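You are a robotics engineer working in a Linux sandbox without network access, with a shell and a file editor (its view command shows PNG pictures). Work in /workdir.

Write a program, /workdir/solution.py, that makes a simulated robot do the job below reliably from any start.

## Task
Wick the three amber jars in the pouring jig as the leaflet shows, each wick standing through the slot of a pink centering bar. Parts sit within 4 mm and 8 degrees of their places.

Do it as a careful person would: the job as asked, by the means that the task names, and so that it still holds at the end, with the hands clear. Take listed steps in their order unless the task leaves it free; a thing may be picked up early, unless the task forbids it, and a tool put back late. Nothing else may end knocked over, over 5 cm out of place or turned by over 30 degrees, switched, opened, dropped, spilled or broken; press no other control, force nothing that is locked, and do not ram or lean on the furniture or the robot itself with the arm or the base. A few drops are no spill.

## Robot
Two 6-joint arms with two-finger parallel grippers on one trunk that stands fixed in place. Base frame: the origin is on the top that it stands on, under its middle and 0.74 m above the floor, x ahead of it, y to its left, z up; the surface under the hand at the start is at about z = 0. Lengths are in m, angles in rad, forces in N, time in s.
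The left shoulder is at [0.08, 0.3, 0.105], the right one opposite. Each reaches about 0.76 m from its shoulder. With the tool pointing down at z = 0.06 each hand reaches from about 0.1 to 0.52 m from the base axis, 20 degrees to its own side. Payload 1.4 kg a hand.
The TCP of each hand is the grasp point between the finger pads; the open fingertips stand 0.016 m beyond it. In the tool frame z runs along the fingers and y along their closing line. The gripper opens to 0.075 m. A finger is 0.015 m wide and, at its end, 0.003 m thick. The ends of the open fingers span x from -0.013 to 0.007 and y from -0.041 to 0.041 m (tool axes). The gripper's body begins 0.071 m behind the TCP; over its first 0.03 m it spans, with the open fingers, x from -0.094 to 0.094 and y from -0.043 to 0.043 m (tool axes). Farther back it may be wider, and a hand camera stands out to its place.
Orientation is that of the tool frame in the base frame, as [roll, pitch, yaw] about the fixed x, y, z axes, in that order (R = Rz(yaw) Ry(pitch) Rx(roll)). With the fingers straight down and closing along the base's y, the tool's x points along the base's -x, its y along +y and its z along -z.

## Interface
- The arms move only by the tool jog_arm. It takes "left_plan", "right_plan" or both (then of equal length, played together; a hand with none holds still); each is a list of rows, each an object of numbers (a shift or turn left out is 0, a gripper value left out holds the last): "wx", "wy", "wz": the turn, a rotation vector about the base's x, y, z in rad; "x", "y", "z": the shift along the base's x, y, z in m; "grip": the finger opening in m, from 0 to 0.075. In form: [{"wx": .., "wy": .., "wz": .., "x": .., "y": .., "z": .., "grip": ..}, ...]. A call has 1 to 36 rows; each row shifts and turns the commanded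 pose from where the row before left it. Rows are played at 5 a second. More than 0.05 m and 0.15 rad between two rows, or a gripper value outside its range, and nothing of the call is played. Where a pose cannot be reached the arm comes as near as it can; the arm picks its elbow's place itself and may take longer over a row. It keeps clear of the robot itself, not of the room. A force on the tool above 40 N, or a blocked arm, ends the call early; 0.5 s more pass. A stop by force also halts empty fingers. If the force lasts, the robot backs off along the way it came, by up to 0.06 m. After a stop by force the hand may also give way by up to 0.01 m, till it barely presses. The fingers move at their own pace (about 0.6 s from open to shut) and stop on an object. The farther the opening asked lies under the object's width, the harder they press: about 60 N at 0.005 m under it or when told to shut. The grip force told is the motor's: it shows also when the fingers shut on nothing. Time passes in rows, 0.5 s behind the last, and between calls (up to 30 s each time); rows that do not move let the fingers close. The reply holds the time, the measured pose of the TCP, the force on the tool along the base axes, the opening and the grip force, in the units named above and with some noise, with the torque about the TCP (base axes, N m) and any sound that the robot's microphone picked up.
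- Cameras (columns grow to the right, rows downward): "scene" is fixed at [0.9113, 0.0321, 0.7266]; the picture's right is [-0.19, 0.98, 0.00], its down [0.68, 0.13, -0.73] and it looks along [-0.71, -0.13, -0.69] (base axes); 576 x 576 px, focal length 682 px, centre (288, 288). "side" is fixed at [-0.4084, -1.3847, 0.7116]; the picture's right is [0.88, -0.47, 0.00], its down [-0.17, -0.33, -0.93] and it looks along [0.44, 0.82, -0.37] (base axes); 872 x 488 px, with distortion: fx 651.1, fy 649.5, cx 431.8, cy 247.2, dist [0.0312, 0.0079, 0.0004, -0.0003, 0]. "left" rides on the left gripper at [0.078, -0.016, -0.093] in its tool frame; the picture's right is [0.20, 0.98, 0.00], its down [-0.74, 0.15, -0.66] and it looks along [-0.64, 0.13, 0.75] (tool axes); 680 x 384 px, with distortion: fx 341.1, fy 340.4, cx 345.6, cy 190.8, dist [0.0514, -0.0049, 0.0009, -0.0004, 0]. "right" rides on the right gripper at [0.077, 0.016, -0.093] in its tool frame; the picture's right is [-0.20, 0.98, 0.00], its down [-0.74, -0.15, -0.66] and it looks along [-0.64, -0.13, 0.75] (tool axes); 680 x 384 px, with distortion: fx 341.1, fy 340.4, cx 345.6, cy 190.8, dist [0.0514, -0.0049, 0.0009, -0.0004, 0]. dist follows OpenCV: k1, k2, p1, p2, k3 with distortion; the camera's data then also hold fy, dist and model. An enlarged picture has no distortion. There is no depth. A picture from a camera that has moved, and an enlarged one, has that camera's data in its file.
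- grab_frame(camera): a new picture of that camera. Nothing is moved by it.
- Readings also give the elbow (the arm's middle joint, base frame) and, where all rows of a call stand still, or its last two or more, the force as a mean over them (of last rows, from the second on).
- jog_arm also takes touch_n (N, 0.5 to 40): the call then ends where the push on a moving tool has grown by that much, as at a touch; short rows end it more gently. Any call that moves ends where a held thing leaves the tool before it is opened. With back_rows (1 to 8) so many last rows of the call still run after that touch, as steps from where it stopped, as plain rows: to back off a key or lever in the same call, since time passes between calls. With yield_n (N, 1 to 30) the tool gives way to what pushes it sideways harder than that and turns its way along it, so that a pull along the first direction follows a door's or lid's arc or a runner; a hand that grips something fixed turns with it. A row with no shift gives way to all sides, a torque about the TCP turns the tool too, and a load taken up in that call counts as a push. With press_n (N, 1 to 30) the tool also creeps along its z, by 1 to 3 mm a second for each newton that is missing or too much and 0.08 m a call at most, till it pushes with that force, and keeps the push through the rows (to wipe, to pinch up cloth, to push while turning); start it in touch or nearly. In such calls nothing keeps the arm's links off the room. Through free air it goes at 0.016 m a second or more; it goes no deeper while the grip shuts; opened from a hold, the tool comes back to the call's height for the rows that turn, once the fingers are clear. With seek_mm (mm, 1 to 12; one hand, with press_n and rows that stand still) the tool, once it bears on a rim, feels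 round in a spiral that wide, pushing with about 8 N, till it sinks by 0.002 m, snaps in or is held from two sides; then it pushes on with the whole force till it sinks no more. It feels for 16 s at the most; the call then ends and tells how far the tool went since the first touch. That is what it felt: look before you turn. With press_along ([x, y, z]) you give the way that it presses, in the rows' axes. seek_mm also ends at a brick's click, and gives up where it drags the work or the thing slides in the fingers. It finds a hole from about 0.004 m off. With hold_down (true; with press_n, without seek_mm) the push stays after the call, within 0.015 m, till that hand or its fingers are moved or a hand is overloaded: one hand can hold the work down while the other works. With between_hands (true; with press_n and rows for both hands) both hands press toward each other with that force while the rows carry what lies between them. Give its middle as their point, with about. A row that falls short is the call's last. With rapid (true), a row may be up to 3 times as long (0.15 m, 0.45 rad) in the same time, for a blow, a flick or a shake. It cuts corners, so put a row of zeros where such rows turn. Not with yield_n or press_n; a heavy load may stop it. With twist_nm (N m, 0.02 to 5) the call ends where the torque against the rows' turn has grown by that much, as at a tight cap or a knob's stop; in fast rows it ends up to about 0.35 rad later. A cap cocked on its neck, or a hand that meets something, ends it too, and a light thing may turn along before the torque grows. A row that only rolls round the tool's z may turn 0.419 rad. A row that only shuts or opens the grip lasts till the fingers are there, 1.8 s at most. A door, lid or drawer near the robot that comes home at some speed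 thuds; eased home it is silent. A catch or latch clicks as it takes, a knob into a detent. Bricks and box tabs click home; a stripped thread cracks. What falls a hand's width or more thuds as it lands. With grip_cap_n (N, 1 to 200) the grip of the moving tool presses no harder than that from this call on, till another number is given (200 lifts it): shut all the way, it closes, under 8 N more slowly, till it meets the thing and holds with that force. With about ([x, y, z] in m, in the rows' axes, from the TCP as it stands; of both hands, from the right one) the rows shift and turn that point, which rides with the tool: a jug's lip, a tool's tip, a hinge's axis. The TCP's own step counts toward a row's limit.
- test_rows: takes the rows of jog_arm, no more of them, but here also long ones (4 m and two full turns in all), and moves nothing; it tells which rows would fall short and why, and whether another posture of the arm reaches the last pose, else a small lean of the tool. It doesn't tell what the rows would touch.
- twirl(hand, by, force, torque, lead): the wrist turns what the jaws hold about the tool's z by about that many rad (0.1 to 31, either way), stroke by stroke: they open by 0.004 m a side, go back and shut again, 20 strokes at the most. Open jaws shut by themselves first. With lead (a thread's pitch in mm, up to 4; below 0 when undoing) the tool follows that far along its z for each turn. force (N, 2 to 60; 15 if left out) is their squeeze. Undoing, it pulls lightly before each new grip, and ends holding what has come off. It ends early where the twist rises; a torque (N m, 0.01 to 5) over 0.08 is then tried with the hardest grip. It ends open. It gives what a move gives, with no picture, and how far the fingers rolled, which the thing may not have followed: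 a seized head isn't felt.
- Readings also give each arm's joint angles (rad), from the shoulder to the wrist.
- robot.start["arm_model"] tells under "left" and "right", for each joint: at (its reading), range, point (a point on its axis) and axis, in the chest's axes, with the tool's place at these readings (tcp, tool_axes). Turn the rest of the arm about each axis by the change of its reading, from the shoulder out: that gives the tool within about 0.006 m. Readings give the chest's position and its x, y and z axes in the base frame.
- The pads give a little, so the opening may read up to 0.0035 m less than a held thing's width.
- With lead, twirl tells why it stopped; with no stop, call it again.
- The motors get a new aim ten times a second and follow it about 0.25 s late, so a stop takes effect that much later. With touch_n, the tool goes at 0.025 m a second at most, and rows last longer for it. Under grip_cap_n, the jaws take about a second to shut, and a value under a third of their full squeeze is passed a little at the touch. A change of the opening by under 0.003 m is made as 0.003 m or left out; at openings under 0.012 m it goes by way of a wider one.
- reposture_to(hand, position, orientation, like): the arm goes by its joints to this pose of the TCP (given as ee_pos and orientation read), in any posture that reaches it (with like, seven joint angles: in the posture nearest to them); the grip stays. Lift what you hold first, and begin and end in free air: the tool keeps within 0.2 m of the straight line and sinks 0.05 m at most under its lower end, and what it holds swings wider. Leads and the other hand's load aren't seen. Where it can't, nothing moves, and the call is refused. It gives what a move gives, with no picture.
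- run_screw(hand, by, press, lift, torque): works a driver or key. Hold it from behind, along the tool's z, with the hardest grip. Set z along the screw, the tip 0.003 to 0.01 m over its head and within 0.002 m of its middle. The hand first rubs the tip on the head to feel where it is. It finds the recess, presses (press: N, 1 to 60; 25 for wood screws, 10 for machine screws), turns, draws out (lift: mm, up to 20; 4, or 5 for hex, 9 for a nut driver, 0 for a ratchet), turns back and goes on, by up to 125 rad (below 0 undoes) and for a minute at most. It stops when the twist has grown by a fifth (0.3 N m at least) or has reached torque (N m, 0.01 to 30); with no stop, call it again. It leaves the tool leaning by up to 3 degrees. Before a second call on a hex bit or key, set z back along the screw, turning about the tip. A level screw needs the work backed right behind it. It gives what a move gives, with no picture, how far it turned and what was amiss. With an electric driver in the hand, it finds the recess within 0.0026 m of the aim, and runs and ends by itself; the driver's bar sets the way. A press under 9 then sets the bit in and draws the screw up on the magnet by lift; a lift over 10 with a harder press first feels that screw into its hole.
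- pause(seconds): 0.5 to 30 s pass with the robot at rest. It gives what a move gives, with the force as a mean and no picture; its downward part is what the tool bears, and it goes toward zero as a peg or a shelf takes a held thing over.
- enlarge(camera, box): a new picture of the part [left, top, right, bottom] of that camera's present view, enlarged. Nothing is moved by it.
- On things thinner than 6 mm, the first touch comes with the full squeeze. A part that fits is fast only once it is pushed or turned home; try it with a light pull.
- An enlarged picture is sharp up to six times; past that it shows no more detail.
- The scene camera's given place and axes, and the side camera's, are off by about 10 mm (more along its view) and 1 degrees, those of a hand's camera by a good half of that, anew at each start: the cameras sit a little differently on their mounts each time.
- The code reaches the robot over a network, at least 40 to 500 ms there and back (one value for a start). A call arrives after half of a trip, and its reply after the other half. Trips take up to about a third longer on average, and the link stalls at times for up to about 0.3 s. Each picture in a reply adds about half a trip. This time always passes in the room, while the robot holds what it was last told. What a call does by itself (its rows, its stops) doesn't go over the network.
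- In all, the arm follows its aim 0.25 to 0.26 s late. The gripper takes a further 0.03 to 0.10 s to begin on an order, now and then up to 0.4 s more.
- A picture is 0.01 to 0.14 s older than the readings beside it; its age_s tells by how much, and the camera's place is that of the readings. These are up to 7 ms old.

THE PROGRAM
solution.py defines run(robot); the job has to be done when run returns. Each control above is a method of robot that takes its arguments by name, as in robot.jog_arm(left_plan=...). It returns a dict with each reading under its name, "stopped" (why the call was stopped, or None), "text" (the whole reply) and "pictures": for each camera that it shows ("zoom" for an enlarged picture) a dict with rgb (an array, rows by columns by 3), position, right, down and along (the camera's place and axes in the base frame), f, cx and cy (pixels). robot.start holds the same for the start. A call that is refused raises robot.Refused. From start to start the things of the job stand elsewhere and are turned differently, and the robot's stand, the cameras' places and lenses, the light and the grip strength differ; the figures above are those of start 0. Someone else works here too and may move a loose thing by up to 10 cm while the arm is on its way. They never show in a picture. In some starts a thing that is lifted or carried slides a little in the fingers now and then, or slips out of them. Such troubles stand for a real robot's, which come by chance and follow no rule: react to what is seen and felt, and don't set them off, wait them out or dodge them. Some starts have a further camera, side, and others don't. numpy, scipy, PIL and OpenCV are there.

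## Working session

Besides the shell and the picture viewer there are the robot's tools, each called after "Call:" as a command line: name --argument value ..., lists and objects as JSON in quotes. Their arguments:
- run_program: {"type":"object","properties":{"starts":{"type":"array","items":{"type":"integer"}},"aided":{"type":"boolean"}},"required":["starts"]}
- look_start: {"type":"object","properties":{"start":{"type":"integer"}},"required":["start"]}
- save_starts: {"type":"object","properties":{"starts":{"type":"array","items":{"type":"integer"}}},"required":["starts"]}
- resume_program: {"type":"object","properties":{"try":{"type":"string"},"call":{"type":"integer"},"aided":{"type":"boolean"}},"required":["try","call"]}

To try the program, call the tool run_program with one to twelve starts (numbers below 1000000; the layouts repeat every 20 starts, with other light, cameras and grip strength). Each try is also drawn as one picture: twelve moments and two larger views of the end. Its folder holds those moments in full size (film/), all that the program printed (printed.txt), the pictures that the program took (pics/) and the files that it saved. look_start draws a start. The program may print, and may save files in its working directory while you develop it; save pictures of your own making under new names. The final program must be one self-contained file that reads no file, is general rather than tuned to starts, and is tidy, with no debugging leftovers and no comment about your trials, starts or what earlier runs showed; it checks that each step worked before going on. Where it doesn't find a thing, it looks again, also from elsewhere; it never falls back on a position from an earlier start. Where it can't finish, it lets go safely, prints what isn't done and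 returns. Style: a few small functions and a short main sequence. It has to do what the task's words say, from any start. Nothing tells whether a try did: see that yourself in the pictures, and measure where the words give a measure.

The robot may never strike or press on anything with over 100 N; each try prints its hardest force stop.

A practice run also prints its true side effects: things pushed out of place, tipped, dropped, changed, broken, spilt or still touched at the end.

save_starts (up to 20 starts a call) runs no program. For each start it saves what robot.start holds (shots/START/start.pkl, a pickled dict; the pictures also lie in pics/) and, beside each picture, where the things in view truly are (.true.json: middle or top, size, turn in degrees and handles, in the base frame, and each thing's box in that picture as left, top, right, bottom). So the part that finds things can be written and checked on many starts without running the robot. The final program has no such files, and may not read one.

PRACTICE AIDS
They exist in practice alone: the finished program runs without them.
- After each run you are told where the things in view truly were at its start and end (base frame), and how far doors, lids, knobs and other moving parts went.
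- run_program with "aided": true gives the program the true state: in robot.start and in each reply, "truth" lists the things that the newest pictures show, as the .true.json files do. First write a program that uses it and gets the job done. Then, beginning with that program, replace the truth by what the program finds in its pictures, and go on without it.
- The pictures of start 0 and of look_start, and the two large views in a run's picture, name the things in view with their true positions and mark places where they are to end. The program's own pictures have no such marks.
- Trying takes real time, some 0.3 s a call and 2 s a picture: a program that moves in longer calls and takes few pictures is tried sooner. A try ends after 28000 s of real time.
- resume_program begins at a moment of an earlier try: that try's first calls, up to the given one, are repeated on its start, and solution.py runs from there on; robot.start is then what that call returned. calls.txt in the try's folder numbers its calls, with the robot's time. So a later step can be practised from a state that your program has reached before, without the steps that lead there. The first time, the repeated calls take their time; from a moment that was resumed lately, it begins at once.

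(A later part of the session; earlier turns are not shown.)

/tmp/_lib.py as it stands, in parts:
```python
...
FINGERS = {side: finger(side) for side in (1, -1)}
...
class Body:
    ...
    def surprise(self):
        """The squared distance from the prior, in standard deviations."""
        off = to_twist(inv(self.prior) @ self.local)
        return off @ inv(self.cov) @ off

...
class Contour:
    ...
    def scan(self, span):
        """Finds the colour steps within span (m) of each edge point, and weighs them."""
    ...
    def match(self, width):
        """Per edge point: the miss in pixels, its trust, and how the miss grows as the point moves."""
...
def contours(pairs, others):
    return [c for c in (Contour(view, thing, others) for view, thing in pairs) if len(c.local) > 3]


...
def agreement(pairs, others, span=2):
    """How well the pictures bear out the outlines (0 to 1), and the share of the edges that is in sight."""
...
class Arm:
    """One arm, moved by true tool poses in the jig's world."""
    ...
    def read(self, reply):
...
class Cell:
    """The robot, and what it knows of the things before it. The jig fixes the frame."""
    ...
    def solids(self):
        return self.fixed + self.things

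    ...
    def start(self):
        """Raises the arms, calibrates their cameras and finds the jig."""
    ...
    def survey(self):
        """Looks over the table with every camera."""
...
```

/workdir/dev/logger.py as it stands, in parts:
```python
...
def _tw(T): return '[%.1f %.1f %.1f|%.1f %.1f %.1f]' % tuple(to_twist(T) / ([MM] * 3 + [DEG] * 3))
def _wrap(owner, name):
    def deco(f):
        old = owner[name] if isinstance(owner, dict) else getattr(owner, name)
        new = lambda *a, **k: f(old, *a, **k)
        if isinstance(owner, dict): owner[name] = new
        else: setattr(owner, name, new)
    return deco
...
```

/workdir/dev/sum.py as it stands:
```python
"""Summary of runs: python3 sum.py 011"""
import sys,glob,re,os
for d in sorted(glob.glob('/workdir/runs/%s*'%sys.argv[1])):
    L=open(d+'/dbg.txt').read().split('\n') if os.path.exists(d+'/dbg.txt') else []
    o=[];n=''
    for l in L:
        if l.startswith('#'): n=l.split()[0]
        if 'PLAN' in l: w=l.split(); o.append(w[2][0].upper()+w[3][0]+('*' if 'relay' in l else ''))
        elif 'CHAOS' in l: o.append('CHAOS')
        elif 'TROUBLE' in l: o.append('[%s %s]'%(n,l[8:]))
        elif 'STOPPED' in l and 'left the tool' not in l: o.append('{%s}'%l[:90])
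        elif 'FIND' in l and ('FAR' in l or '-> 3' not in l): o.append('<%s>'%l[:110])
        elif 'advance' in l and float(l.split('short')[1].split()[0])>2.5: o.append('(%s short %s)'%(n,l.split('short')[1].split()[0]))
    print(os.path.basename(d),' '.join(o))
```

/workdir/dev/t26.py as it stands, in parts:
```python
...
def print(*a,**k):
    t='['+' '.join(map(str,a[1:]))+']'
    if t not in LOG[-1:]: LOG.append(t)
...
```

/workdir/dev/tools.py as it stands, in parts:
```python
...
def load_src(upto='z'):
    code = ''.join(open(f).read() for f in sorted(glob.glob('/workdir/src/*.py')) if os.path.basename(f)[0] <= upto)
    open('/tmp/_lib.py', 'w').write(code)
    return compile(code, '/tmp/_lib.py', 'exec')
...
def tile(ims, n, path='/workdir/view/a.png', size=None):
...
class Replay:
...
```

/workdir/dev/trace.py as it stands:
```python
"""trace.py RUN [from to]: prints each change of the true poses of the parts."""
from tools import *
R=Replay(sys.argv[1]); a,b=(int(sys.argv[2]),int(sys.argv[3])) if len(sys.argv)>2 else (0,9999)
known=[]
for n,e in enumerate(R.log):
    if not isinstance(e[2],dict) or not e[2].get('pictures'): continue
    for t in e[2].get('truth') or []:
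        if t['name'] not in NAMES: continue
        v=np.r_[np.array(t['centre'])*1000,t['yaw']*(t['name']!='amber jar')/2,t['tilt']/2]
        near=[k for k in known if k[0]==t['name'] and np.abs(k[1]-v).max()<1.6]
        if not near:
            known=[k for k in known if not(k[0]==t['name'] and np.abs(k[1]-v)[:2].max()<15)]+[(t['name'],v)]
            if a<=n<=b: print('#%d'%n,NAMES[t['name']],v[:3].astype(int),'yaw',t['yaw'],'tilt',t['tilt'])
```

Call:
run_program --starts '[91,83,84,86,89,92,80,85]' --aided true

```text
start 91: the program ran to its end; ended at 664 s after 675 calls; force stops 0; side effects: none; picture: runs/022_start91/film.png
truly, at the start (base frame, m): amber jar middle [0.303, 0.25, 0.042], turned -48.0 degrees; wooden wick middle [0.395, 0.065, 0.058], turned -82.0 degrees; centering bar middle [0.239, -0.247, 0.008], turned 14.0 degrees; amber jar middle [0.385, 0.23, 0.042], turned -90.0 degrees; wooden wick middle [0.395, 0.005, 0.058], turned -100.0 degrees; centering bar middle [0.189, -0.159, 0.008], turned -79.0 degrees; amber jar middle [0.456, 0.128, 0.042], turned 23.0 degrees; wooden wick middle [0.395, -0.055, 0.058], turned -87.0 degrees; centering bar middle [0.453, -0.16, 0.02], turned 146.0 degrees; yellow tea towel middle [0.363, -0.392, 0.008], its own corners [[0.211, -0.347, 0.001], [0.213, -0.478, 0.001], [0.258, -0.437, 0.006], [0.424, -0.284, 0.001]], 35% lying open; wicking board middle [0.355, 0.03, 0.01], turned -90.0 degrees; pouring jig middle [0.28, 0.03, 0.023], turned -90.0 degrees; leaflet middle [0.616, 0.005, 0.133], turned -89.0 degrees
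truly, at the end (base frame, m): amber jar middle [0.28, -0.059, 0.048], turned -87.0 degrees; wooden wick middle [0.28, 0.118, 0.069], turned -91.0 degrees; centering bar middle [0.281, -0.059, 0.081], turned 90.0 degrees; amber jar middle [0.281, 0.119, 0.048], turned -114.0 degrees; wooden wick middle [0.281, 0.03, 0.069], turned -89.0 degrees; centering bar middle [0.28, 0.119, 0.081], turned -90.0 degrees; amber jar middle [0.28, 0.029, 0.048], turned -1.0 degrees; wooden wick middle [0.28, -0.058, 0.069], turned -90.0 degrees; centering bar middle [0.28, 0.029, 0.081], turned -90.0 degrees; yellow tea towel middle [0.363, -0.392, 0.008], its own corners [[0.211, -0.347, 0.001], [0.213, -0.478, 0.001], [0.258, -0.437, 0.006], [0.424, -0.284, 0.001]], 35% lying open; leaflet middle [0.616, 0.005, 0.133], turned -89.0 degrees; wicking board middle [0.355, 0.03, 0.01], turned -90.0 degrees; pouring jig middle [0.28, 0.03, 0.023], turned -90.0 degrees
All jars are in place.
All wicks are in place.
All bars are in place.
cpu 100 s, calls 675, pictures 197

start 83: the program ran to its end; ended at 758 s after 695 calls; force stops 0; side effects: none; picture: runs/022_start83/film.png
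truly, at the start (base frame, m): amber jar middle [0.135, 0.008, 0.03], turned 134.0 degrees; wooden wick middle [0.345, 0.015, 0.058], turned -82.0 degrees; centering bar middle [0.266, -0.24, 0.02], turned -179.0 degrees; amber jar middle [0.332, 0.092, 0.042], turned 72.0 degrees; wooden wick middle [0.345, -0.045, 0.058], turned -100.0 degrees; centering bar middle [0.147, -0.169, 0.008], turned 83.0 degrees; amber jar middle [0.428, -0.056, 0.042], turned -100.0 degrees; wooden wick middle [0.345, -0.105, 0.058], turned -87.0 degrees; centering bar middle [0.409, -0.23, 0.02], turned -99.0 degrees; yellow tea towel middle [0.313, -0.442, 0.008], its own corners [[0.161, -0.397, 0.001], [0.163, -0.528, 0.001], [0.208, -0.487, 0.006], [0.374, -0.334, 0.001]], 35% lying open; wicking board middle [0.305, -0.02, 0.01], turned -90.0 degrees; leaflet middle [0.58, -0.034, 0.133], turned -91.0 degrees; pouring jig middle [0.23, -0.02, 0.023], turned -90.0 degrees
truly, at the end (base frame, m): amber jar middle [0.231, -0.021, 0.048], turned 104.0 degrees; wooden wick middle [0.23, 0.068, 0.069], turned -90.0 degrees; centering bar middle [0.231, -0.021, 0.081], turned -90.0 degrees; amber jar middle [0.231, 0.067, 0.048], turned 97.0 degrees; wooden wick middle [0.231, -0.108, 0.069], turned -90.0 degrees; centering bar middle [0.231, 0.067, 0.081], turned 90.0 degrees; amber jar middle [0.231, -0.109, 0.048], turned -68.0 degrees; wooden wick middle [0.23, -0.021, 0.069], turned -89.0 degrees; centering bar middle [0.231, -0.109, 0.081], turned -90.0 degrees; yellow tea towel middle [0.313, -0.442, 0.008], its own corners [[0.161, -0.397, 0.001], [0.163, -0.528, 0.001], [0.208, -0.487, 0.006], [0.374, -0.334, 0.001]], 35% lying open; wicking board middle [0.305, -0.02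, 0.01], turned -90.0 degrees; leaflet middle [0.58, -0.034, 0.133], turned -91.0 degrees; pouring jig middle [0.23, -0.02, 0.023], turned -90.0 degrees
Trouble: a jar is not where it was
Trouble: a jar is not where it was
All jars are in place.
All wicks are in place.
All bars are in place.
cpu 134 s, calls 695, pictures 235

start 84: the program ran to its end; ended at 1059 s after 739 calls; force stops 0; side effects: none; picture: runs/022_start84/film.png
truly, at the start (base frame, m): amber jar middle [0.338, 0.248, 0.042], turned 26.0 degrees; wooden wick middle [0.395, 0.065, 0.058], turned -82.0 degrees; centering bar middle [0.314, -0.213, 0.02], turned -158.0 degrees; amber jar middle [0.452, 0.184, 0.042], turned -140.0 degrees; wooden wick middle [0.395, 0.005, 0.058], turned -100.0 degrees; centering bar middle [0.201, -0.173, 0.015], turned -65.0 degrees; amber jar middle [0.483, 0.101, 0.042], turned -95.0 degrees; wooden wick middle [0.395, -0.055, 0.058], turned -87.0 degrees; centering bar middle [0.472, -0.227, 0.018], turned 68.0 degrees; yellow tea towel middle [0.363, -0.392, 0.008], its own corners [[0.211, -0.347, 0.001], [0.213, -0.478, 0.001], [0.258, -0.437, 0.006], [0.424, -0.284, 0.001]], 35% lying open; wicking board middle [0.355, 0.03, 0.01], turned -90.0 degrees; pouring jig middle [0.28, 0.03, 0.023], turned -90.0 degrees; leaflet middle [0.634, 0.02, 0.133], turned -89.0 degrees
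truly, at the end (base frame, m): amber jar middle [0.28, 0.117, 0.048], turned -7.0 degrees; wooden wick middle [0.28, 0.118, 0.069], turned -90.0 degrees; centering bar middle [0.28, 0.117, 0.081], turned -89.0 degrees; amber jar middle [0.28, 0.031, 0.048], turned -177.0 degrees; wooden wick middle [0.281, 0.031, 0.069], turned -89.0 degrees; centering bar middle [0.281, -0.059, 0.081], turned -90.0 degrees; amber jar middle [0.28, -0.059, 0.048], turned -119.0 degrees; wooden wick middle [0.28, -0.058, 0.069], turned -90.0 degrees; centering bar middle [0.28, 0.031, 0.081], turned 90.0 degrees; yellow tea towel middle [0.363, -0.392, 0.008], its own corners [[0.211, -0.347, 0.001], [0.213, -0.478, 0.001], [0.258, -0.437, 0.006], [0.424, -0.284, 0.001]], 35% lying open; wicking board middle [0.355, 0.03, 0.01], turned -90.0 degrees; leaflet middle [0.634, 0.02, 0.133], turned -89.0 degrees; pouring jig middle [0.28, 0.03, 0.023], turned -90.0 degrees
All jars are in place.
All wicks are in place.
All bars are in place.
cpu 152 s, calls 739, pictures 256

start 86: the program ran to its end; ended at 807 s after 678 calls; force stops 0; side effects: none; picture: runs/022_start86/film.png
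truly, at the start (base frame, m): amber jar middle [0.299, 0.211, 0.03], turned 106.0 degrees; wooden wick middle [0.345, -0.035, 0.058], turned -82.0 degrees; centering bar middle [0.275, -0.282, 0.02], turned -119.0 degrees; amber jar middle [0.412, 0.07, 0.042], turned 21.0 degrees; wooden wick middle [0.345, -0.095, 0.058], turned -100.0 degrees; centering bar middle [0.176, -0.335, 0.015], turned -60.0 degrees; amber jar middle [0.426, -0.052, 0.042], turned -9.0 degrees; wooden wick middle [0.345, -0.155, 0.058], turned -87.0 degrees; centering bar middle [0.409, -0.33, 0.017], turned 66.0 degrees; yellow tea towel middle [0.313, -0.492, 0.008], its own corners [[0.161, -0.447, 0.001], [0.163, -0.578, 0.001], [0.208, -0.537, 0.006], [0.374, -0.384, 0.001]], 35% lying open; wicking board middle [0.305, -0.07, 0.01], turned -90.0 degrees; leaflet middle [0.575, -0.07, 0.133], turned -90.0 degrees; pouring jig middle [0.23, -0.07, 0.023], turned -90.0 degrees
truly, at the end (base frame, m): amber jar middle [0.231, 0.017, 0.048], turned 60.0 degrees; wooden wick middle [0.23, 0.018, 0.069], turned -90.0 degrees; centering bar middle [0.23, -0.158, 0.081], turned -89.0 degrees; amber jar middle [0.23, -0.071, 0.048], turned -6.0 degrees; wooden wick middle [0.231, -0.07, 0.069], turned -91.0 degrees; centering bar middle [0.231, -0.071, 0.081], turned 89.0 degrees; amber jar middle [0.23, -0.159, 0.048], turned 0.0 degrees; wooden wick middle [0.231, -0.157, 0.069], turned -89.0 degrees; centering bar middle [0.231, 0.017, 0.081], turned -90.0 degrees; yellow tea towel middle [0.313, -0.492, 0.008], its own corners [[0.161, -0.447, 0.001], [0.163, -0.578, 0.001], [0.208, -0.537, 0.006], [0.374, -0.384, 0.001]], 35% lying open; wicking board middle [0.305, -0.07,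 0.01], turned -90.0 degrees; leaflet middle [0.575, -0.07, 0.133], turned -90.0 degrees; pouring jig middle [0.23, -0.07, 0.023], turned -90.0 degrees
All jars are in place.
All wicks are in place.
All bars are in place.
cpu 113 s, calls 678, pictures 211

start 89: the program ran to its end; ended at 660 s after 719 calls; force stops 0; side effects: none; picture: runs/022_start89/film.png
truly, at the start (base frame, m): amber jar middle [0.266, 0.229, 0.042], turned -90.0 degrees; wooden wick middle [0.345, 0.015, 0.058], turned -82.0 degrees; centering bar middle [0.23, -0.22, 0.02], turned -87.0 degrees; amber jar middle [0.327, 0.112, 0.042], turned -120.0 degrees; wooden wick middle [0.345, -0.045, 0.058], turned -100.0 degrees; centering bar middle [0.169, -0.225, 0.02], turned 105.0 degrees; amber jar middle [0.327, -0.18, 0.042], turned 103.0 degrees; wooden wick middle [0.345, -0.105, 0.058], turned -87.0 degrees; centering bar middle [0.386, -0.056, 0.02], turned -95.0 degrees; yellow tea towel middle [0.313, -0.442, 0.008], its own corners [[0.161, -0.397, 0.001], [0.163, -0.528, 0.001], [0.208, -0.487, 0.006], [0.374, -0.334, 0.001]], 35% lying open; wicking board middle [0.305, -0.02, 0.01], turned -90.0 degrees; leaflet middle [0.581, -0.026, 0.133], turned -89.0 degrees; pouring jig middle [0.23, -0.02, 0.023], turned -90.0 degrees
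truly, at the end (base frame, m): amber jar middle [0.23, -0.021, 0.048], turned -117.0 degrees; wooden wick middle [0.23, 0.068, 0.069], turned -90.0 degrees; centering bar middle [0.231, -0.109, 0.081], turned -90.0 degrees; amber jar middle [0.231, 0.069, 0.048], turned -134.0 degrees; wooden wick middle [0.23, -0.108, 0.069], turned -90.0 degrees; centering bar middle [0.23, -0.021, 0.081], turned 90.0 degrees; amber jar middle [0.23, -0.109, 0.048], turned 143.0 degrees; wooden wick middle [0.23, -0.02, 0.069], turned -90.0 degrees; centering bar middle [0.231, 0.069, 0.081], turned -90.0 degrees; yellow tea towel middle [0.313, -0.442, 0.008], its own corners [[0.161, -0.397, 0.001], [0.163, -0.528, 0.001], [0.208, -0.487, 0.006], [0.374, -0.334, 0.001]], 35% lying open; wicking board middle [0.305, -0.02, 0.01], turned -90.0 degrees; leaflet middle [0.581, -0.026, 0.133], turned -89.0 degrees; pouring jig middle [0.23, -0.02, 0.023], turned -90.0 degrees
Trouble: a jar has been moved
All jars are in place.
All wicks are in place.
All bars are in place.
cpu 106 s, calls 719, pictures 212

start 92: the program ran to its end; ended at 662 s after 595 calls; force stops 0; side effects: none; picture: runs/022_start92/film.png
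truly, at the start (base frame, m): amber jar middle [0.316, 0.278, 0.042], turned 72.0 degrees; wooden wick middle [0.395, 0.065, 0.058], turned -82.0 degrees; centering bar middle [0.255, -0.237, 0.008], turned -179.0 degrees; amber jar middle [0.37, 0.185, 0.042], turned -177.0 degrees; wooden wick middle [0.395, 0.005, 0.058], turned -100.0 degrees; centering bar middle [0.34, -0.237, 0.015], turned -60.0 degrees; amber jar middle [0.472, 0.141, 0.042], turned -144.0 degrees; wooden wick middle [0.395, -0.055, 0.058], turned -87.0 degrees; centering bar middle [0.435, -0.2, 0.02], turned 39.0 degrees; yellow tea towel middle [0.363, -0.392, 0.008], its own corners [[0.211, -0.347, 0.001], [0.213, -0.478, 0.001], [0.258, -0.437, 0.006], [0.424, -0.284, 0.001]], 35% lying open; wicking board middle [0.355, 0.03, 0.01], turned -90.0 degrees; pouring jig middle [0.28, 0.03, 0.023], turned -90.0 degrees; leaflet middle [0.625, 0.03, 0.133], turned -90.0 degrees
truly, at the end (base frame, m): amber jar middle [0.281, 0.029, 0.048], turned 36.0 degrees; wooden wick middle [0.279, 0.118, 0.069], turned -83.0 degrees; centering bar middle [0.28, -0.059, 0.081], turned -90.0 degrees; amber jar middle [0.28, 0.117, 0.048], turned 151.0 degrees; wooden wick middle [0.281, 0.03, 0.069], turned -90.0 degrees; centering bar middle [0.28, 0.117, 0.081], turned 92.0 degrees; amber jar middle [0.28, -0.059, 0.048], turned 177.0 degrees; wooden wick middle [0.281, -0.058, 0.069], turned -90.0 degrees; centering bar middle [0.281, 0.029, 0.081], turned 90.0 degrees; yellow tea towel middle [0.363, -0.392, 0.008], its own corners [[0.211, -0.347, 0.001], [0.213, -0.478, 0.001], [0.258, -0.437, 0.006], [0.424, -0.284, 0.001]], 35% lying open; wicking board middle [0.355, 0.03, 0.01],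 turned -90.0 degrees; leaflet middle [0.625, 0.03, 0.133], turned -90.0 degrees; pouring jig middle [0.28, 0.03, 0.023], turned -90.0 degrees
Trouble: a jar has been moved
All jars are in place.
All wicks are in place.
All bars are in place.
cpu 116 s, calls 595, pictures 214

start 80: the program ran to its end; ended at 1582 s after 781 calls; force stops 1, the hardest at 40 N; side effects: none; picture: runs/022_start80/film.png
truly, at the start (base frame, m): amber jar middle [0.291, 0.152, 0.042], turned -158.0 degrees; wooden wick middle [0.395, -0.035, 0.058], turned -82.0 degrees; centering bar middle [0.224, -0.346, 0.012], turned -9.0 degrees; amber jar middle [0.385, 0.13, 0.042], turned -90.0 degrees; wooden wick middle [0.395, -0.095, 0.058], turned -100.0 degrees; centering bar middle [0.331, -0.295, 0.02], turned -88.0 degrees; amber jar middle [0.405, 0.04, 0.042], turned -90.0 degrees; wooden wick middle [0.395, -0.155, 0.058], turned -87.0 degrees; centering bar middle [0.462, -0.291, 0.02], turned -27.0 degrees; yellow tea towel middle [0.363, -0.492, 0.008], its own corners [[0.211, -0.447, 0.001], [0.213, -0.578, 0.001], [0.258, -0.537, 0.006], [0.424, -0.384, 0.001]], 35% lying open; wicking board middle [0.355, -0.07, 0.01], turned -90.0 degrees; pouring jig middle [0.28, -0.07, 0.023], turned -90.0 degrees; leaflet middle [0.636, -0.065, 0.133], turned -91.0 degrees; orange t-shirt middle [0.131, 0.628, 0.032], its own corners (two of the hem, then the upper outer ends) [[0.135, 0.549, 0.001], [0.127, 0.621, 0.001], [0.229, 0.677, 0.001], [0.054, 0.573, 0.001]], the middle of its top edge [0.153, 0.712, 0.005], 20% lying open
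truly, at the end (base frame, m): amber jar middle [0.279, 0.019, 0.048], turned -178.0 degrees; wooden wick middle [0.276, 0.018, 0.069], turned -90.0 degrees; centering bar middle [0.224, -0.346, 0.012], turned -9.0 degrees; amber jar middle [0.28, -0.07, 0.048], turned -111.0 degrees; wooden wick middle [0.392, -0.187, 0.021], turned -60.0 degrees; centering bar middle [0.331, -0.295, 0.02], turned -88.0 degrees; amber jar middle [0.28, -0.155, 0.057], turned 179.0 degrees; wooden wick middle [0.376, -0.118, 0.018], turned 120.0 degrees; centering bar middle [0.462, -0.291, 0.02], turned -27.0 degrees; yellow tea towel middle [0.363, -0.492, 0.008], its own corners [[0.211, -0.447, 0.001], [0.213, -0.578, 0.001], [0.258, -0.537, 0.006], [0.424, -0.384, 0.001]], 35% lying open; wicking board middle [0.355, -0.07, 0.01], turned -90.0 degrees; pouring jig middle [0.28, -0.07, 0.023], turned -90.0 degrees; leaflet middle [0.636, -0.065, 0.133], turned -91.0 degrees
Trouble: a jar is not where it was
Trouble: a jar is not where it was
Trouble: the right arm was stopped on its way
Trouble: the left arm cannot reach its aim
Trouble: a wick is not where it was
Trouble: the fingers did not get a wick
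Trouble: the fingers did not get a wick
Trouble: the wick does not sit in the fingers as it was gripped
Trouble: the fingers did not get a wick
Trouble: a wick has been moved
Trouble: the wick does not sit in the fingers as it was gripped
Trouble: a wick has been moved
Trouble: a wick has been moved
Trouble: a wick has been moved
Not done: 1 of the 3 jars not in place.
Not done: 2 of the 3 wicks not in place.
Not done: 3 of the 3 bars not in place.
cpu 371 s, calls 781, pictures 338

start 85: the program ran to its end; ended at 759 s after 599 calls; force stops 0; side effects: none; picture: runs/022_start85/film.png
truly, at the start (base frame, m): amber jar middle [0.285, 0.23, 0.042], turned -90.0 degrees; wooden wick middle [0.395, 0.065, 0.058], turned -82.0 degrees; centering bar middle [0.306, -0.19, 0.02], turned -176.0 degrees; amber jar middle [0.455, 0.192, 0.042], turned 55.0 degrees; wooden wick middle [0.395, 0.005, 0.058], turned -100.0 degrees; centering bar middle [0.191, -0.209, 0.011], turned 50.0 degrees; amber jar middle [0.352, 0.315, 0.03], turned 85.0 degrees; wooden wick middle [0.395, -0.055, 0.058], turned -87.0 degrees; centering bar middle [0.412, -0.138, 0.02], turned 93.0 degrees; yellow tea towel middle [0.363, -0.392, 0.008], its own corners [[0.211, -0.347, 0.001], [0.213, -0.478, 0.001], [0.258, -0.437, 0.006], [0.424, -0.284, 0.001]], 35% lying open; wicking board middle [0.355, 0.03, 0.01], turned -90.0 degrees; pouring jig middle [0.28, 0.03, 0.023], turned -90.0 degrees; leaflet middle [0.63, -0.008, 0.133], turned -91.0 degrees
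truly, at the end (base frame, m): amber jar middle [0.28, -0.059, 0.048], turned -136.0 degrees; wooden wick middle [0.281, 0.118, 0.069], turned -91.0 degrees; centering bar middle [0.28, 0.029, 0.081], turned -90.0 degrees; amber jar middle [0.281, 0.119, 0.048], turned 15.0 degrees; wooden wick middle [0.279, 0.03, 0.069], turned -90.0 degrees; centering bar middle [0.281, 0.119, 0.081], turned 90.0 degrees; amber jar middle [0.28, 0.029, 0.048], turned 34.0 degrees; wooden wick middle [0.279, -0.058, 0.069], turned -89.0 degrees; centering bar middle [0.28, -0.059, 0.081], turned 90.0 degrees; yellow tea towel middle [0.363, -0.392, 0.008], its own corners [[0.211, -0.347, 0.001], [0.213, -0.478, 0.001], [0.258, -0.437, 0.006], [0.424, -0.284, 0.001]], 35% lying open; leaflet middle [0.63, -0.008, 0.133], turned -91.0 degrees; wicking board middle [0.355, 0.03, 0.01], turned -90.0 degrees; pouring jig middle [0.28, 0.03, 0.023], turned -90.0 degrees
Trouble: a bar has been moved
All jars are in place.
All wicks are in place.
All bars are in place.
cpu 118 s, calls 599, pictures 206
```

```bash
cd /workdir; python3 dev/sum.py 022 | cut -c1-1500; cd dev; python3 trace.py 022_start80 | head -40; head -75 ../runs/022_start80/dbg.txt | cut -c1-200
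```

```text
022_start80 <#35 FIND bar 0 -> 1 err(-0.2 0.6 0.4 y1 t0/0 z20)> Lj <#106 FIND bar 1 -> 2 err(1.7 -0.5 -1.3 y-0 t1/0 z20)> Lj <#169 FIND bar 2 -> 2> Lj [#172 a jar is not where it was] <#182 FIND bar 2 -> 2> Lj [#210 a jar is not where it was] Rj {#238   STOPPED stopped in row 28 (right hand): the force on the tool passed its limit at 4} [#238 the right arm was stopped on its way] Lj [#315 the left arm cannot reach its aim] Lw Lw [#376 a wick is not where it was] <#387 FIND wick 2 -> 3 FAR(441 134 20)> Rw [#408 the fingers did not get a wick] Lw Rw [#491 the fingers did not get a wick] Rw [#524 the wick does not sit in the fingers as it was gripped] (#527 short 15.7) Rw [#558 the fingers did not get a wick] <#586 FIND wick 2 -> 2> Lw [#590 a wick has been moved] Rw [#668 the wick does not sit in the fingers as it was gripped] (#672 short 13.2) Rj [#711 a wick has been moved] <#740 FIND wick 2 -> 3 FAR(388 -152 18)> Rj [#742 a wick has been moved] <#773 FIND wick 2 -> 3 FAR(382 -149 21)> Rj [#775 a wick has been moved]
022_start83 Rj [#75 a jar is not where it was] Rj Lj [#163 a jar is not where it was] Lj Rj Rw Rw Lw Rb Rb Rb* Rb
022_start84 Lj Lj Lj Lw Rw Lw Rb Rb Rb Lb* Lw Lb
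022_start85 Lj Lj Lj Lw Lw Rw Rb [#358 a bar has been moved] Rb Rb Lb
022_start86 Lj Rj Lj Rw Rw Rw Rb Rb Rb (#628 short 2.8)
022_start89 Rj Lj [#135 a jar has been moved] Lj Lj Rw Lw Rw Rb (#534 short 4.4) (#535 short 4.2) Rb Lb
022_start91 Lj Lj Lj Lw Rw Lw Rb Rb Lb
022_start92 Lj [#38 a jar has been moved] Lj Lj Lj Lw Rw Lw Rb Rb (#476 short 2.7) Rb
#3 jar [291 152  42] yaw -158.0 tilt 0
#3 wick [395 -35  58] yaw -82.0 tilt 0
#3 bar [ 224 -346   12] yaw -9.0 tilt 90
#3 jar [385 130  42] yaw -90.0 tilt 0
#3 wick [395 -95  58] yaw -100.0 tilt 0
#3 bar [ 331 -295   20] yaw -88.0 tilt 0
#3 jar [405  40  42] yaw -90.0 tilt 0
#3 wick [ 395 -155   58] yaw -87.0 tilt 0
#3 bar [ 462 -291   20] yaw -27.0 tilt 0
#51 jar [277  22  83] yaw -179.0 tilt 1
#58 jar [280  20  73] yaw -179.0 tilt 2
#71 jar [279  18  48] yaw -178.0 tilt 0
#121 jar [279 -67  78] yaw -116.0 tilt 1
#127 jar [279 -70  73] yaw -116.0 tilt 2
#140 jar [280 -70  48] yaw -116.0 tilt 0
#170 jar [446  11  42] yaw -89.0 tilt 0
#248 jar [406  80  42] yaw -68.0 tilt 0
#294 jar [ 279 -156   79] yaw -106.0 tilt 1
#295 jar [ 279 -154   77] yaw -106.0 tilt 1
#301 jar [ 280 -157   73] yaw -107.0 tilt 2
#315 jar [ 280 -157   48] yaw -107.0 tilt 0
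#338 wick [280  20 136] yaw -89.0 tilt 1
#343 wick [278  18 136] yaw -90.0 tilt 1
#366 wick [279  16  69] yaw -90.0 tilt 0
#440 wick [277  18 135] yaw -90.0 tilt 0
#443 wick [277  19 133] yaw -90.0 tilt 0
#465 wick [276  18  69] yaw -90.0 tilt 0
#523 wick [ 305 -135  124] yaw -91.0 tilt 9
#531 wick [ 392 -187   21] yaw -60.0 tilt 93
#643 wick [ 292 -132  124] yaw -88.0 tilt 5
#652 jar [ 280 -155   50] yaw -179.0 tilt 5
#652 wick [ 293 -130  124] yaw -88.0 tilt 4
#668 jar [ 285 -150   58] yaw 179.0 tilt 40
#668 wick [ 291 -129  122] yaw -86.0 tilt 14
#679 jar [ 280 -155   57] yaw 179.0 tilt 31
#679 wick [ 376 -118   18] yaw 120.0 tilt 96
#3   grip 30.0 -> 29.6 [-0.2 -0.0 0.5|0.2 -0.0 0.2]
#5   grip 75.0 -> 74.8 [-0.3 -0.2 0.2|0.2 -0.1 0.1]
#7   grip 30.0 -> 29.6 [-1.1 0.3 0.4|-0.2 0.1 -0.3]
#9   grip 75.0 -> 75.0 [0.0 -0.1 0.1|0.2 -0.1 0.0]
#13   fix True [-1.5 41.5 0.2|-2.4 1.5 3.2]
#15   fix True [-1.3 -1.7 -0.2|-0.2 0.3 0.3]
#18   fix True [1.6 -0.1 -1.3|0.5 -0.0 -0.1]
#21   fix False [0.0 -0.0 0.0|0.0 0.0 -0.0]
#23   fix True [1.3 1.2 -2.0|-0.3 -0.4 -0.0]
#25   fix False [-0.0 0.0 0.0|0.0 0.0 0.0]
#27   fix True [3.5 -6.3 -1.0|4.0 -3.3 -0.0]
#30   fix False [0.0 -0.0 0.0|-0.0 -0.0 0.0]
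#32   fix False [0.0 0.0 0.0|-0.0 0.0 -0.0]
#34   fix True [7.5 -17.5 -7.2|-3.0 0.8 0.5]
#35 FIND jar 0 -> 3 err(0.7 0.7 -1.3 t0/0 z42) err(4.3 0.6 -2.6 t0/0 z42) err(0.4 0.3 0.2 t1/0 z42)
#35 FIND wick 0 -> 3 err(-0.0 -0.1 -0.3 y-4 t0/0 z58) err(0.3 0.0 0.2 y-6 t0/0 z58) err(-0.0 0.9 0.3 y-1 t0/0 z58)
#35 FIND bar 0 -> 1 err(-0.2 0.6 0.4 y1 t0/0 z20)
#35 PLAN left jar [298. 183.  41.] -> [288.  49.  48.]  g1 cost 0.6
#35   grip 74.0 -> 74.8 [0.0 0.0 0.0|-0.0 -0.0 0.0]
#37   fix True [-0.8 0.0 -0.0|0.1 0.2 -0.0]
#38   look hand [0.1 0.3 -0.6|-0.0 0.1 0.0] | jar 0.43 err(4.4 -0.5 -2.5 t1/0 z42) d[2.4 -3.1 -1.2|0.6 -1.2 0.0]
#40 #41   settle [0.3 -0.7 -0.2|0.2 -0.1 -0.1]
#41   look hand [-0.2 0.4 -0.3|-0.0 0.0 0.0] | jar 0.44 err(5.0 -0.6 -2.6 t2/0 z42) d[0.5 -0.4 -0.1|0.5 -1.9 0.0]
#43 #48   advance short -0.6 [-0.0 -0.4 0.6|0.2 0.1 -0.1]
#49   grip 0.0 -> 55.4 [0.6 0.0 1.2|-0.1 0.0 -0.0]
#52   fix True [-0.6 -0.5 0.6|-0.1 -0.0 0.1]
#52   look hand [-0.0 0.0 0.1|0.0 -0.0 0.0] | jar 0.55 err(1.1 -1.6 -0.6 t2/1 z83) held[0.5 0.2 -6.0|1.0 2.1 -0.1]
#55 #58   settle [-0.2 -0.3 0.2|-0.1 -0.1 0.1]
#58   look hand [-0.1 1.0 0.4|-0.0 0.0 -0.0] | jar 0.46 err(0.8 -1.8 -0.4 t0/2 z73) held[0.6 0.4 -6.2|1.6 2.3 -0.1]
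#61 #68   advance short 0.5 [-0.3 0.5 -0.4|0.1 -0.1 -0.1]
#69   grip 67.0 -> 67.4 [0.1 -0.0 0.5|0.0 -0.0 -0.0]
#71   look hand [0.3 -0.2 0.1|-0.0 -0.0 0.0] | jar 0.63 err(0.0 0.9 0.7 t2/0 z48) d[-1.5 -0.9 0.2|-0.1 2.1 -0.0]
#76   grip 75.0 -> 75.0 [-0.4 0.8 0.3|0.0 -0.0 -0.0]
#77   fix True [0.1 -0.5 0.4|-0.0 -0.0 -0.0]
#80   fix True [0.1 -0.0 0.2|0.0 -0.1 -0.0]
#83   fix True [-1.1 -0.0 0.3|-0.1 -0.2 0.2]
#86   fix True [0.8 -0.6 0.2|0.0 0.2 0.1]
#89   fix False [0.0 -0.0 -0.0|0.0 0.0 -0.0]
#91   fix True [0.1 -0.1 0.3|-0.0 -0.0 -0.0]
#94   fix False [0.0 0.0 0.0|-0.0 -0.0 0.0]
#97   fix True [4.2 -4.2 2.0|-1.1 -0.6 -0.0]
#100   fix False [0.0 0.0 0.0|0.0 -0.0 0.0]
#103   fix False [0.0 0.0 -0.0|0.0 0.0 0.0]
#105   fix True [-0.4 0.4 -1.7|-0.4 0.1 0.0]
#106 FIND bar 1 -> 2 err(1.7 -0.5 -1.3 y-0 t1/0 z20)
#106 PLAN left jar [396. 163.  39.] -> [290. -39.  48.]  g1 cost 0.9
#106   grip 74.0 -> 75.0 [0.0 0.0 0.0|-0.0 0.0 0.0]
#108   fix True [-0.5 -0.5 0.2|0.1 -0.0 -0.0]
#109   look hand [0.1 -0.0 0.3|-0.0 -0.1 0.0] | jar 0.49 err(1.6 -0.6 -1.8 t2/0 z42) d[-2.9 -0.7 0.8|0.8 1.7 -0.0]
#111 #112   settle [-0.8 -0.1 0.4|-0.3 -0.5 0.2]
#112   look hand [0.2 0.4 0.0|-0.0 -0.0 -0.0] | jar 0.54 err(1.5 -0.6 -1.7 t2/0 z42) d[-0.1 -0.1 0.1|0.8 1.8 0.0]
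#113 #118   advance short 0.2 [-0.4 -0.1 -0.2|-0.1 -0.1 -0.1]
#119   grip 0.0 -> 54.8 [-0.2 -0.3 0.8|0.1 -0.0 -0.2]
#122   fix True [0.3 0.2 0.2|-0.1 0.1 -0.0]
#122   look hand [0.0 -0.0 -0.3|-0.0 0.1 -0.0] | jar 0.45 err(0.2 -0.7 1.0 t1/1 z78) held[1.4 -0.1 -2.8|-0.8 0.2 0.1]
#125 #127   settle [0.2 0.3 -0.2|-0.1 0.1 -0.2]
#127   look hand [-0.1 -0.7 -0.4|0.0 0.0 0.1] | jar 0.45 err(1.2 -1.0 0.0 t0/2 z73) held[0.2 -0.1 -2.1|-0.8 0.4 0.0]
#130 #137   advance short 0.3 [-0.5 -0.2 -0.1|-0.0 0.3 -0.0]
#138   grip 67.0 -> 66.8 [1.7 0.1 2.1|0.0 -0.0 -0.0]
#140   look hand [-0.2 -0.5 0.1|0.1 -0.0 0.1] | jar 0.59 err(-0.4 0.0 -0.1 t0/0 z48) d[-0.7 -0.1 -0.3|-0.3 0.4 -0.0]
#145   grip 75.0 -> 74.8 [-0.4 -0.1 -0.1|0.0 -0.1 0.2]
#146   fix True [0.0 -0.3 0.5|0.0 0.0 -0.0]
#148   fix True [0.0 0.2 0.5|-0.0 0.1 0.0]
#150   fix True [-0.4 -0.0 -0.0|0.1 0.0 0.1]
#153   fix True [-0.5 0.4 0.5|-0.1 0.0 -0.2]
#155   fix False [0.0 -0.0 -0.0|0.0 -0.0 -0.0]
#157   fix True [0.4 -0.1 0.1|-0.1 -0.0 0.0]
#159   fix False [0.0 -0.0 0.0|-0.0 0.0 -0.0]
#161   fix True [0.3 -2.2 1.1|0.8 0.2 -0.1]
#164   fix False [0.0 0.0 0.0|-0.0 -0.0 0.0]
#166   fix False [0.0 0.0 -0.0|-0.0 -0.0 0.0]
#168   fix True [-0.5 -0.3 -1.3|-0.2 0.1 0.1]
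#169 FIND bar 2 -> 2
#169 PLAN left jar [413.  73.  42.] -> [ 291. -127.   48.]  g2 cost 1.6
#169   grip 74.0 -> 74.8 [-0.0 0.0 0.0|-0.0 0.0 0.0]
```

View /workdir/runs/022_start80/film.png

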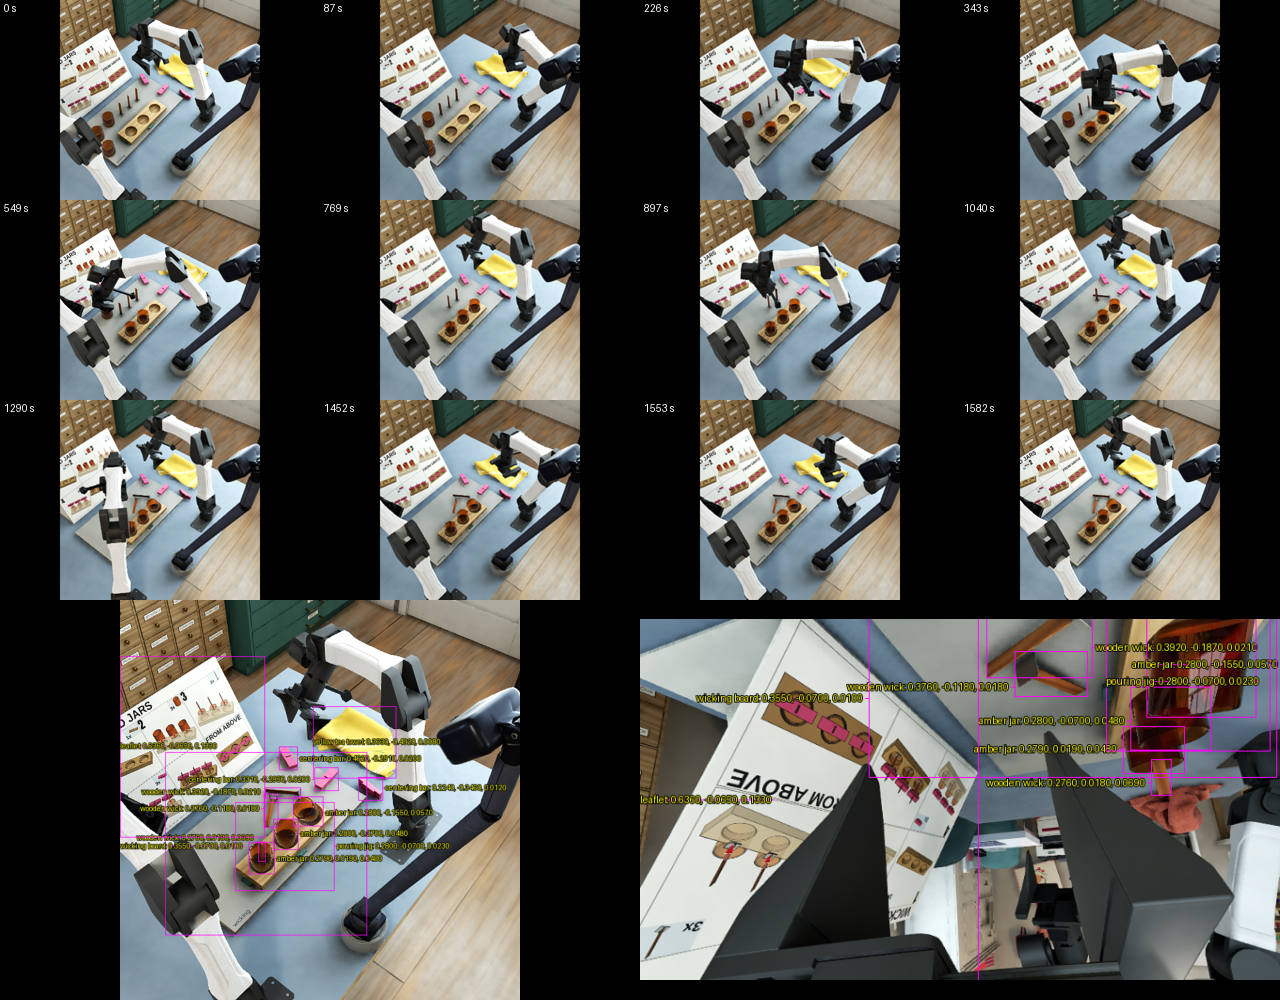

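```bash
cd /workdir/dev; export OMP_NUM_THREADS=1; cat > t29.py <<'EOF'
"""Replays the start and first survey of a run, draws calibration and fixes."""
from tools import *
exec(load_src('k')); ECHO=True
exec(open('/workdir/dev/logger.py').read().split('_SNAPS = []')[0])
R=Replay(sys.argv[1]); c=Cell(R); ims=[]
Arm.travel=lambda a,*x: a.jog([{}])
def jog(arm,rows):
    r=None
    while R.log[R.i][0]=='jog_arm':
        r=R.log[R.i][2]; R.i+=1
        if 'grip' in str(R.log[R.i-1][1]) or R.i<3: break
    for a in c.arms if r else []: a.read(r)
Arm.jog=jog
def pic(v,things):
    im=np.ascontiguousarray(((v.image/255)**0.8*255).astype(np.uint8)[:,:,::-1])
    for ct in contours([(v,t) for t in things],[]):
        ct.scan(0.002); tr=ct.match(0.3)[1]
        for p,o,w in zip(ct.pixels,ct.outline,tr):
            q=np.round(p*16).astype(int); cv2.circle(im,(int(q[0]),int(q[1])),20,((0,255,0) if o else (255,255,0)) if w>0.2 else (255,0,0),-1,cv2.LINE_AA,4)
    return im
orf=refine
def refine(bodies,pairs,others,spans):
    orf(bodies,pairs,others,spans)
    if pairs and pairs[0][1].shape in FINGERS.values():
        print('mount',_tw(inv(bodies[0].prior)@bodies[0].local),'agree %.2f'%agreement(pairs,[])[0]); CAL.extend(pic(pairs[k][0],[pairs[k][1],pairs[k+1][1]]) for k in (0,2))
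CAL=[]
@_wrap(Cell,'fix')
def _(old,cell,v):
    r=old(cell,v); print('    score %.2f share %.2f surprise %.0f'%(*agreement([(v,cell.jig)],cell.solids()),v.parent.surprise())); ims.append(pic(v,[cell.jig,cell.board])); return r
c.start(); c.survey()
tile(CAL,2,'/workdir/view/b.png'); tile(ims[5:] if sys.argv[2]=='r' else ims[:5],2)
EOF
python3 t29.py 022_start80 r
```

```text
#3   grip 30.0 -> 29.6 [-0.2 -0.0 0.5|0.2 -0.0 0.2]
#5   grip 75.0 -> 74.8 [-0.3 -0.2 0.2|0.2 -0.1 0.1]
mount [-0.4 1.3 9.1|-0.0 -0.4 0.6] agree 0.82
#7   grip 30.0 -> 29.6 [-1.1 0.3 0.4|-0.2 0.1 -0.3]
#9   grip 75.0 -> 75.0 [0.0 -0.1 0.1|0.2 -0.1 0.0]
mount [3.5 3.5 -7.8|-0.8 -0.0 0.2] agree 0.69
#13   fix True [-1.5 41.5 0.2|-2.4 1.5 3.2]
    score 0.57 share 0.96 surprise 5
#15   fix True [-1.3 -1.7 -0.2|-0.2 0.3 0.3]
    score 0.55 share 0.75 surprise 5
#18   fix True [1.6 -0.1 -1.3|0.5 -0.0 -0.1]
    score 0.58 share 0.99 surprise 1
#21   fix False [0.0 0.0 0.0|-0.0 -0.0 0.0]
    score 0.00 share 0.00 surprise 0
#23   fix True [1.3 1.2 -2.0|-0.3 -0.4 -0.0]
    score 0.30 share 0.83 surprise 4
#25   fix False [-0.0 0.0 0.0|0.0 0.0 0.0]
    score 0.03 share 0.98 surprise 0
#27   fix True [3.5 -6.3 -1.0|4.0 -3.3 -0.0]
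    score 0.26 share 0.64 surprise 4
#30   fix False [0.0 0.0 0.0|0.0 0.0 -0.0]
    score 0.05 share 1.00 surprise 0
#32   fix False [0.0 -0.0 0.0|0.0 -0.0 -0.0]
    score 0.00 share 0.00 surprise 0
#34   fix True [7.5 -17.5 -7.2|-3.0 0.8 0.5]
    score 0.34 share 0.84 surprise 29
```

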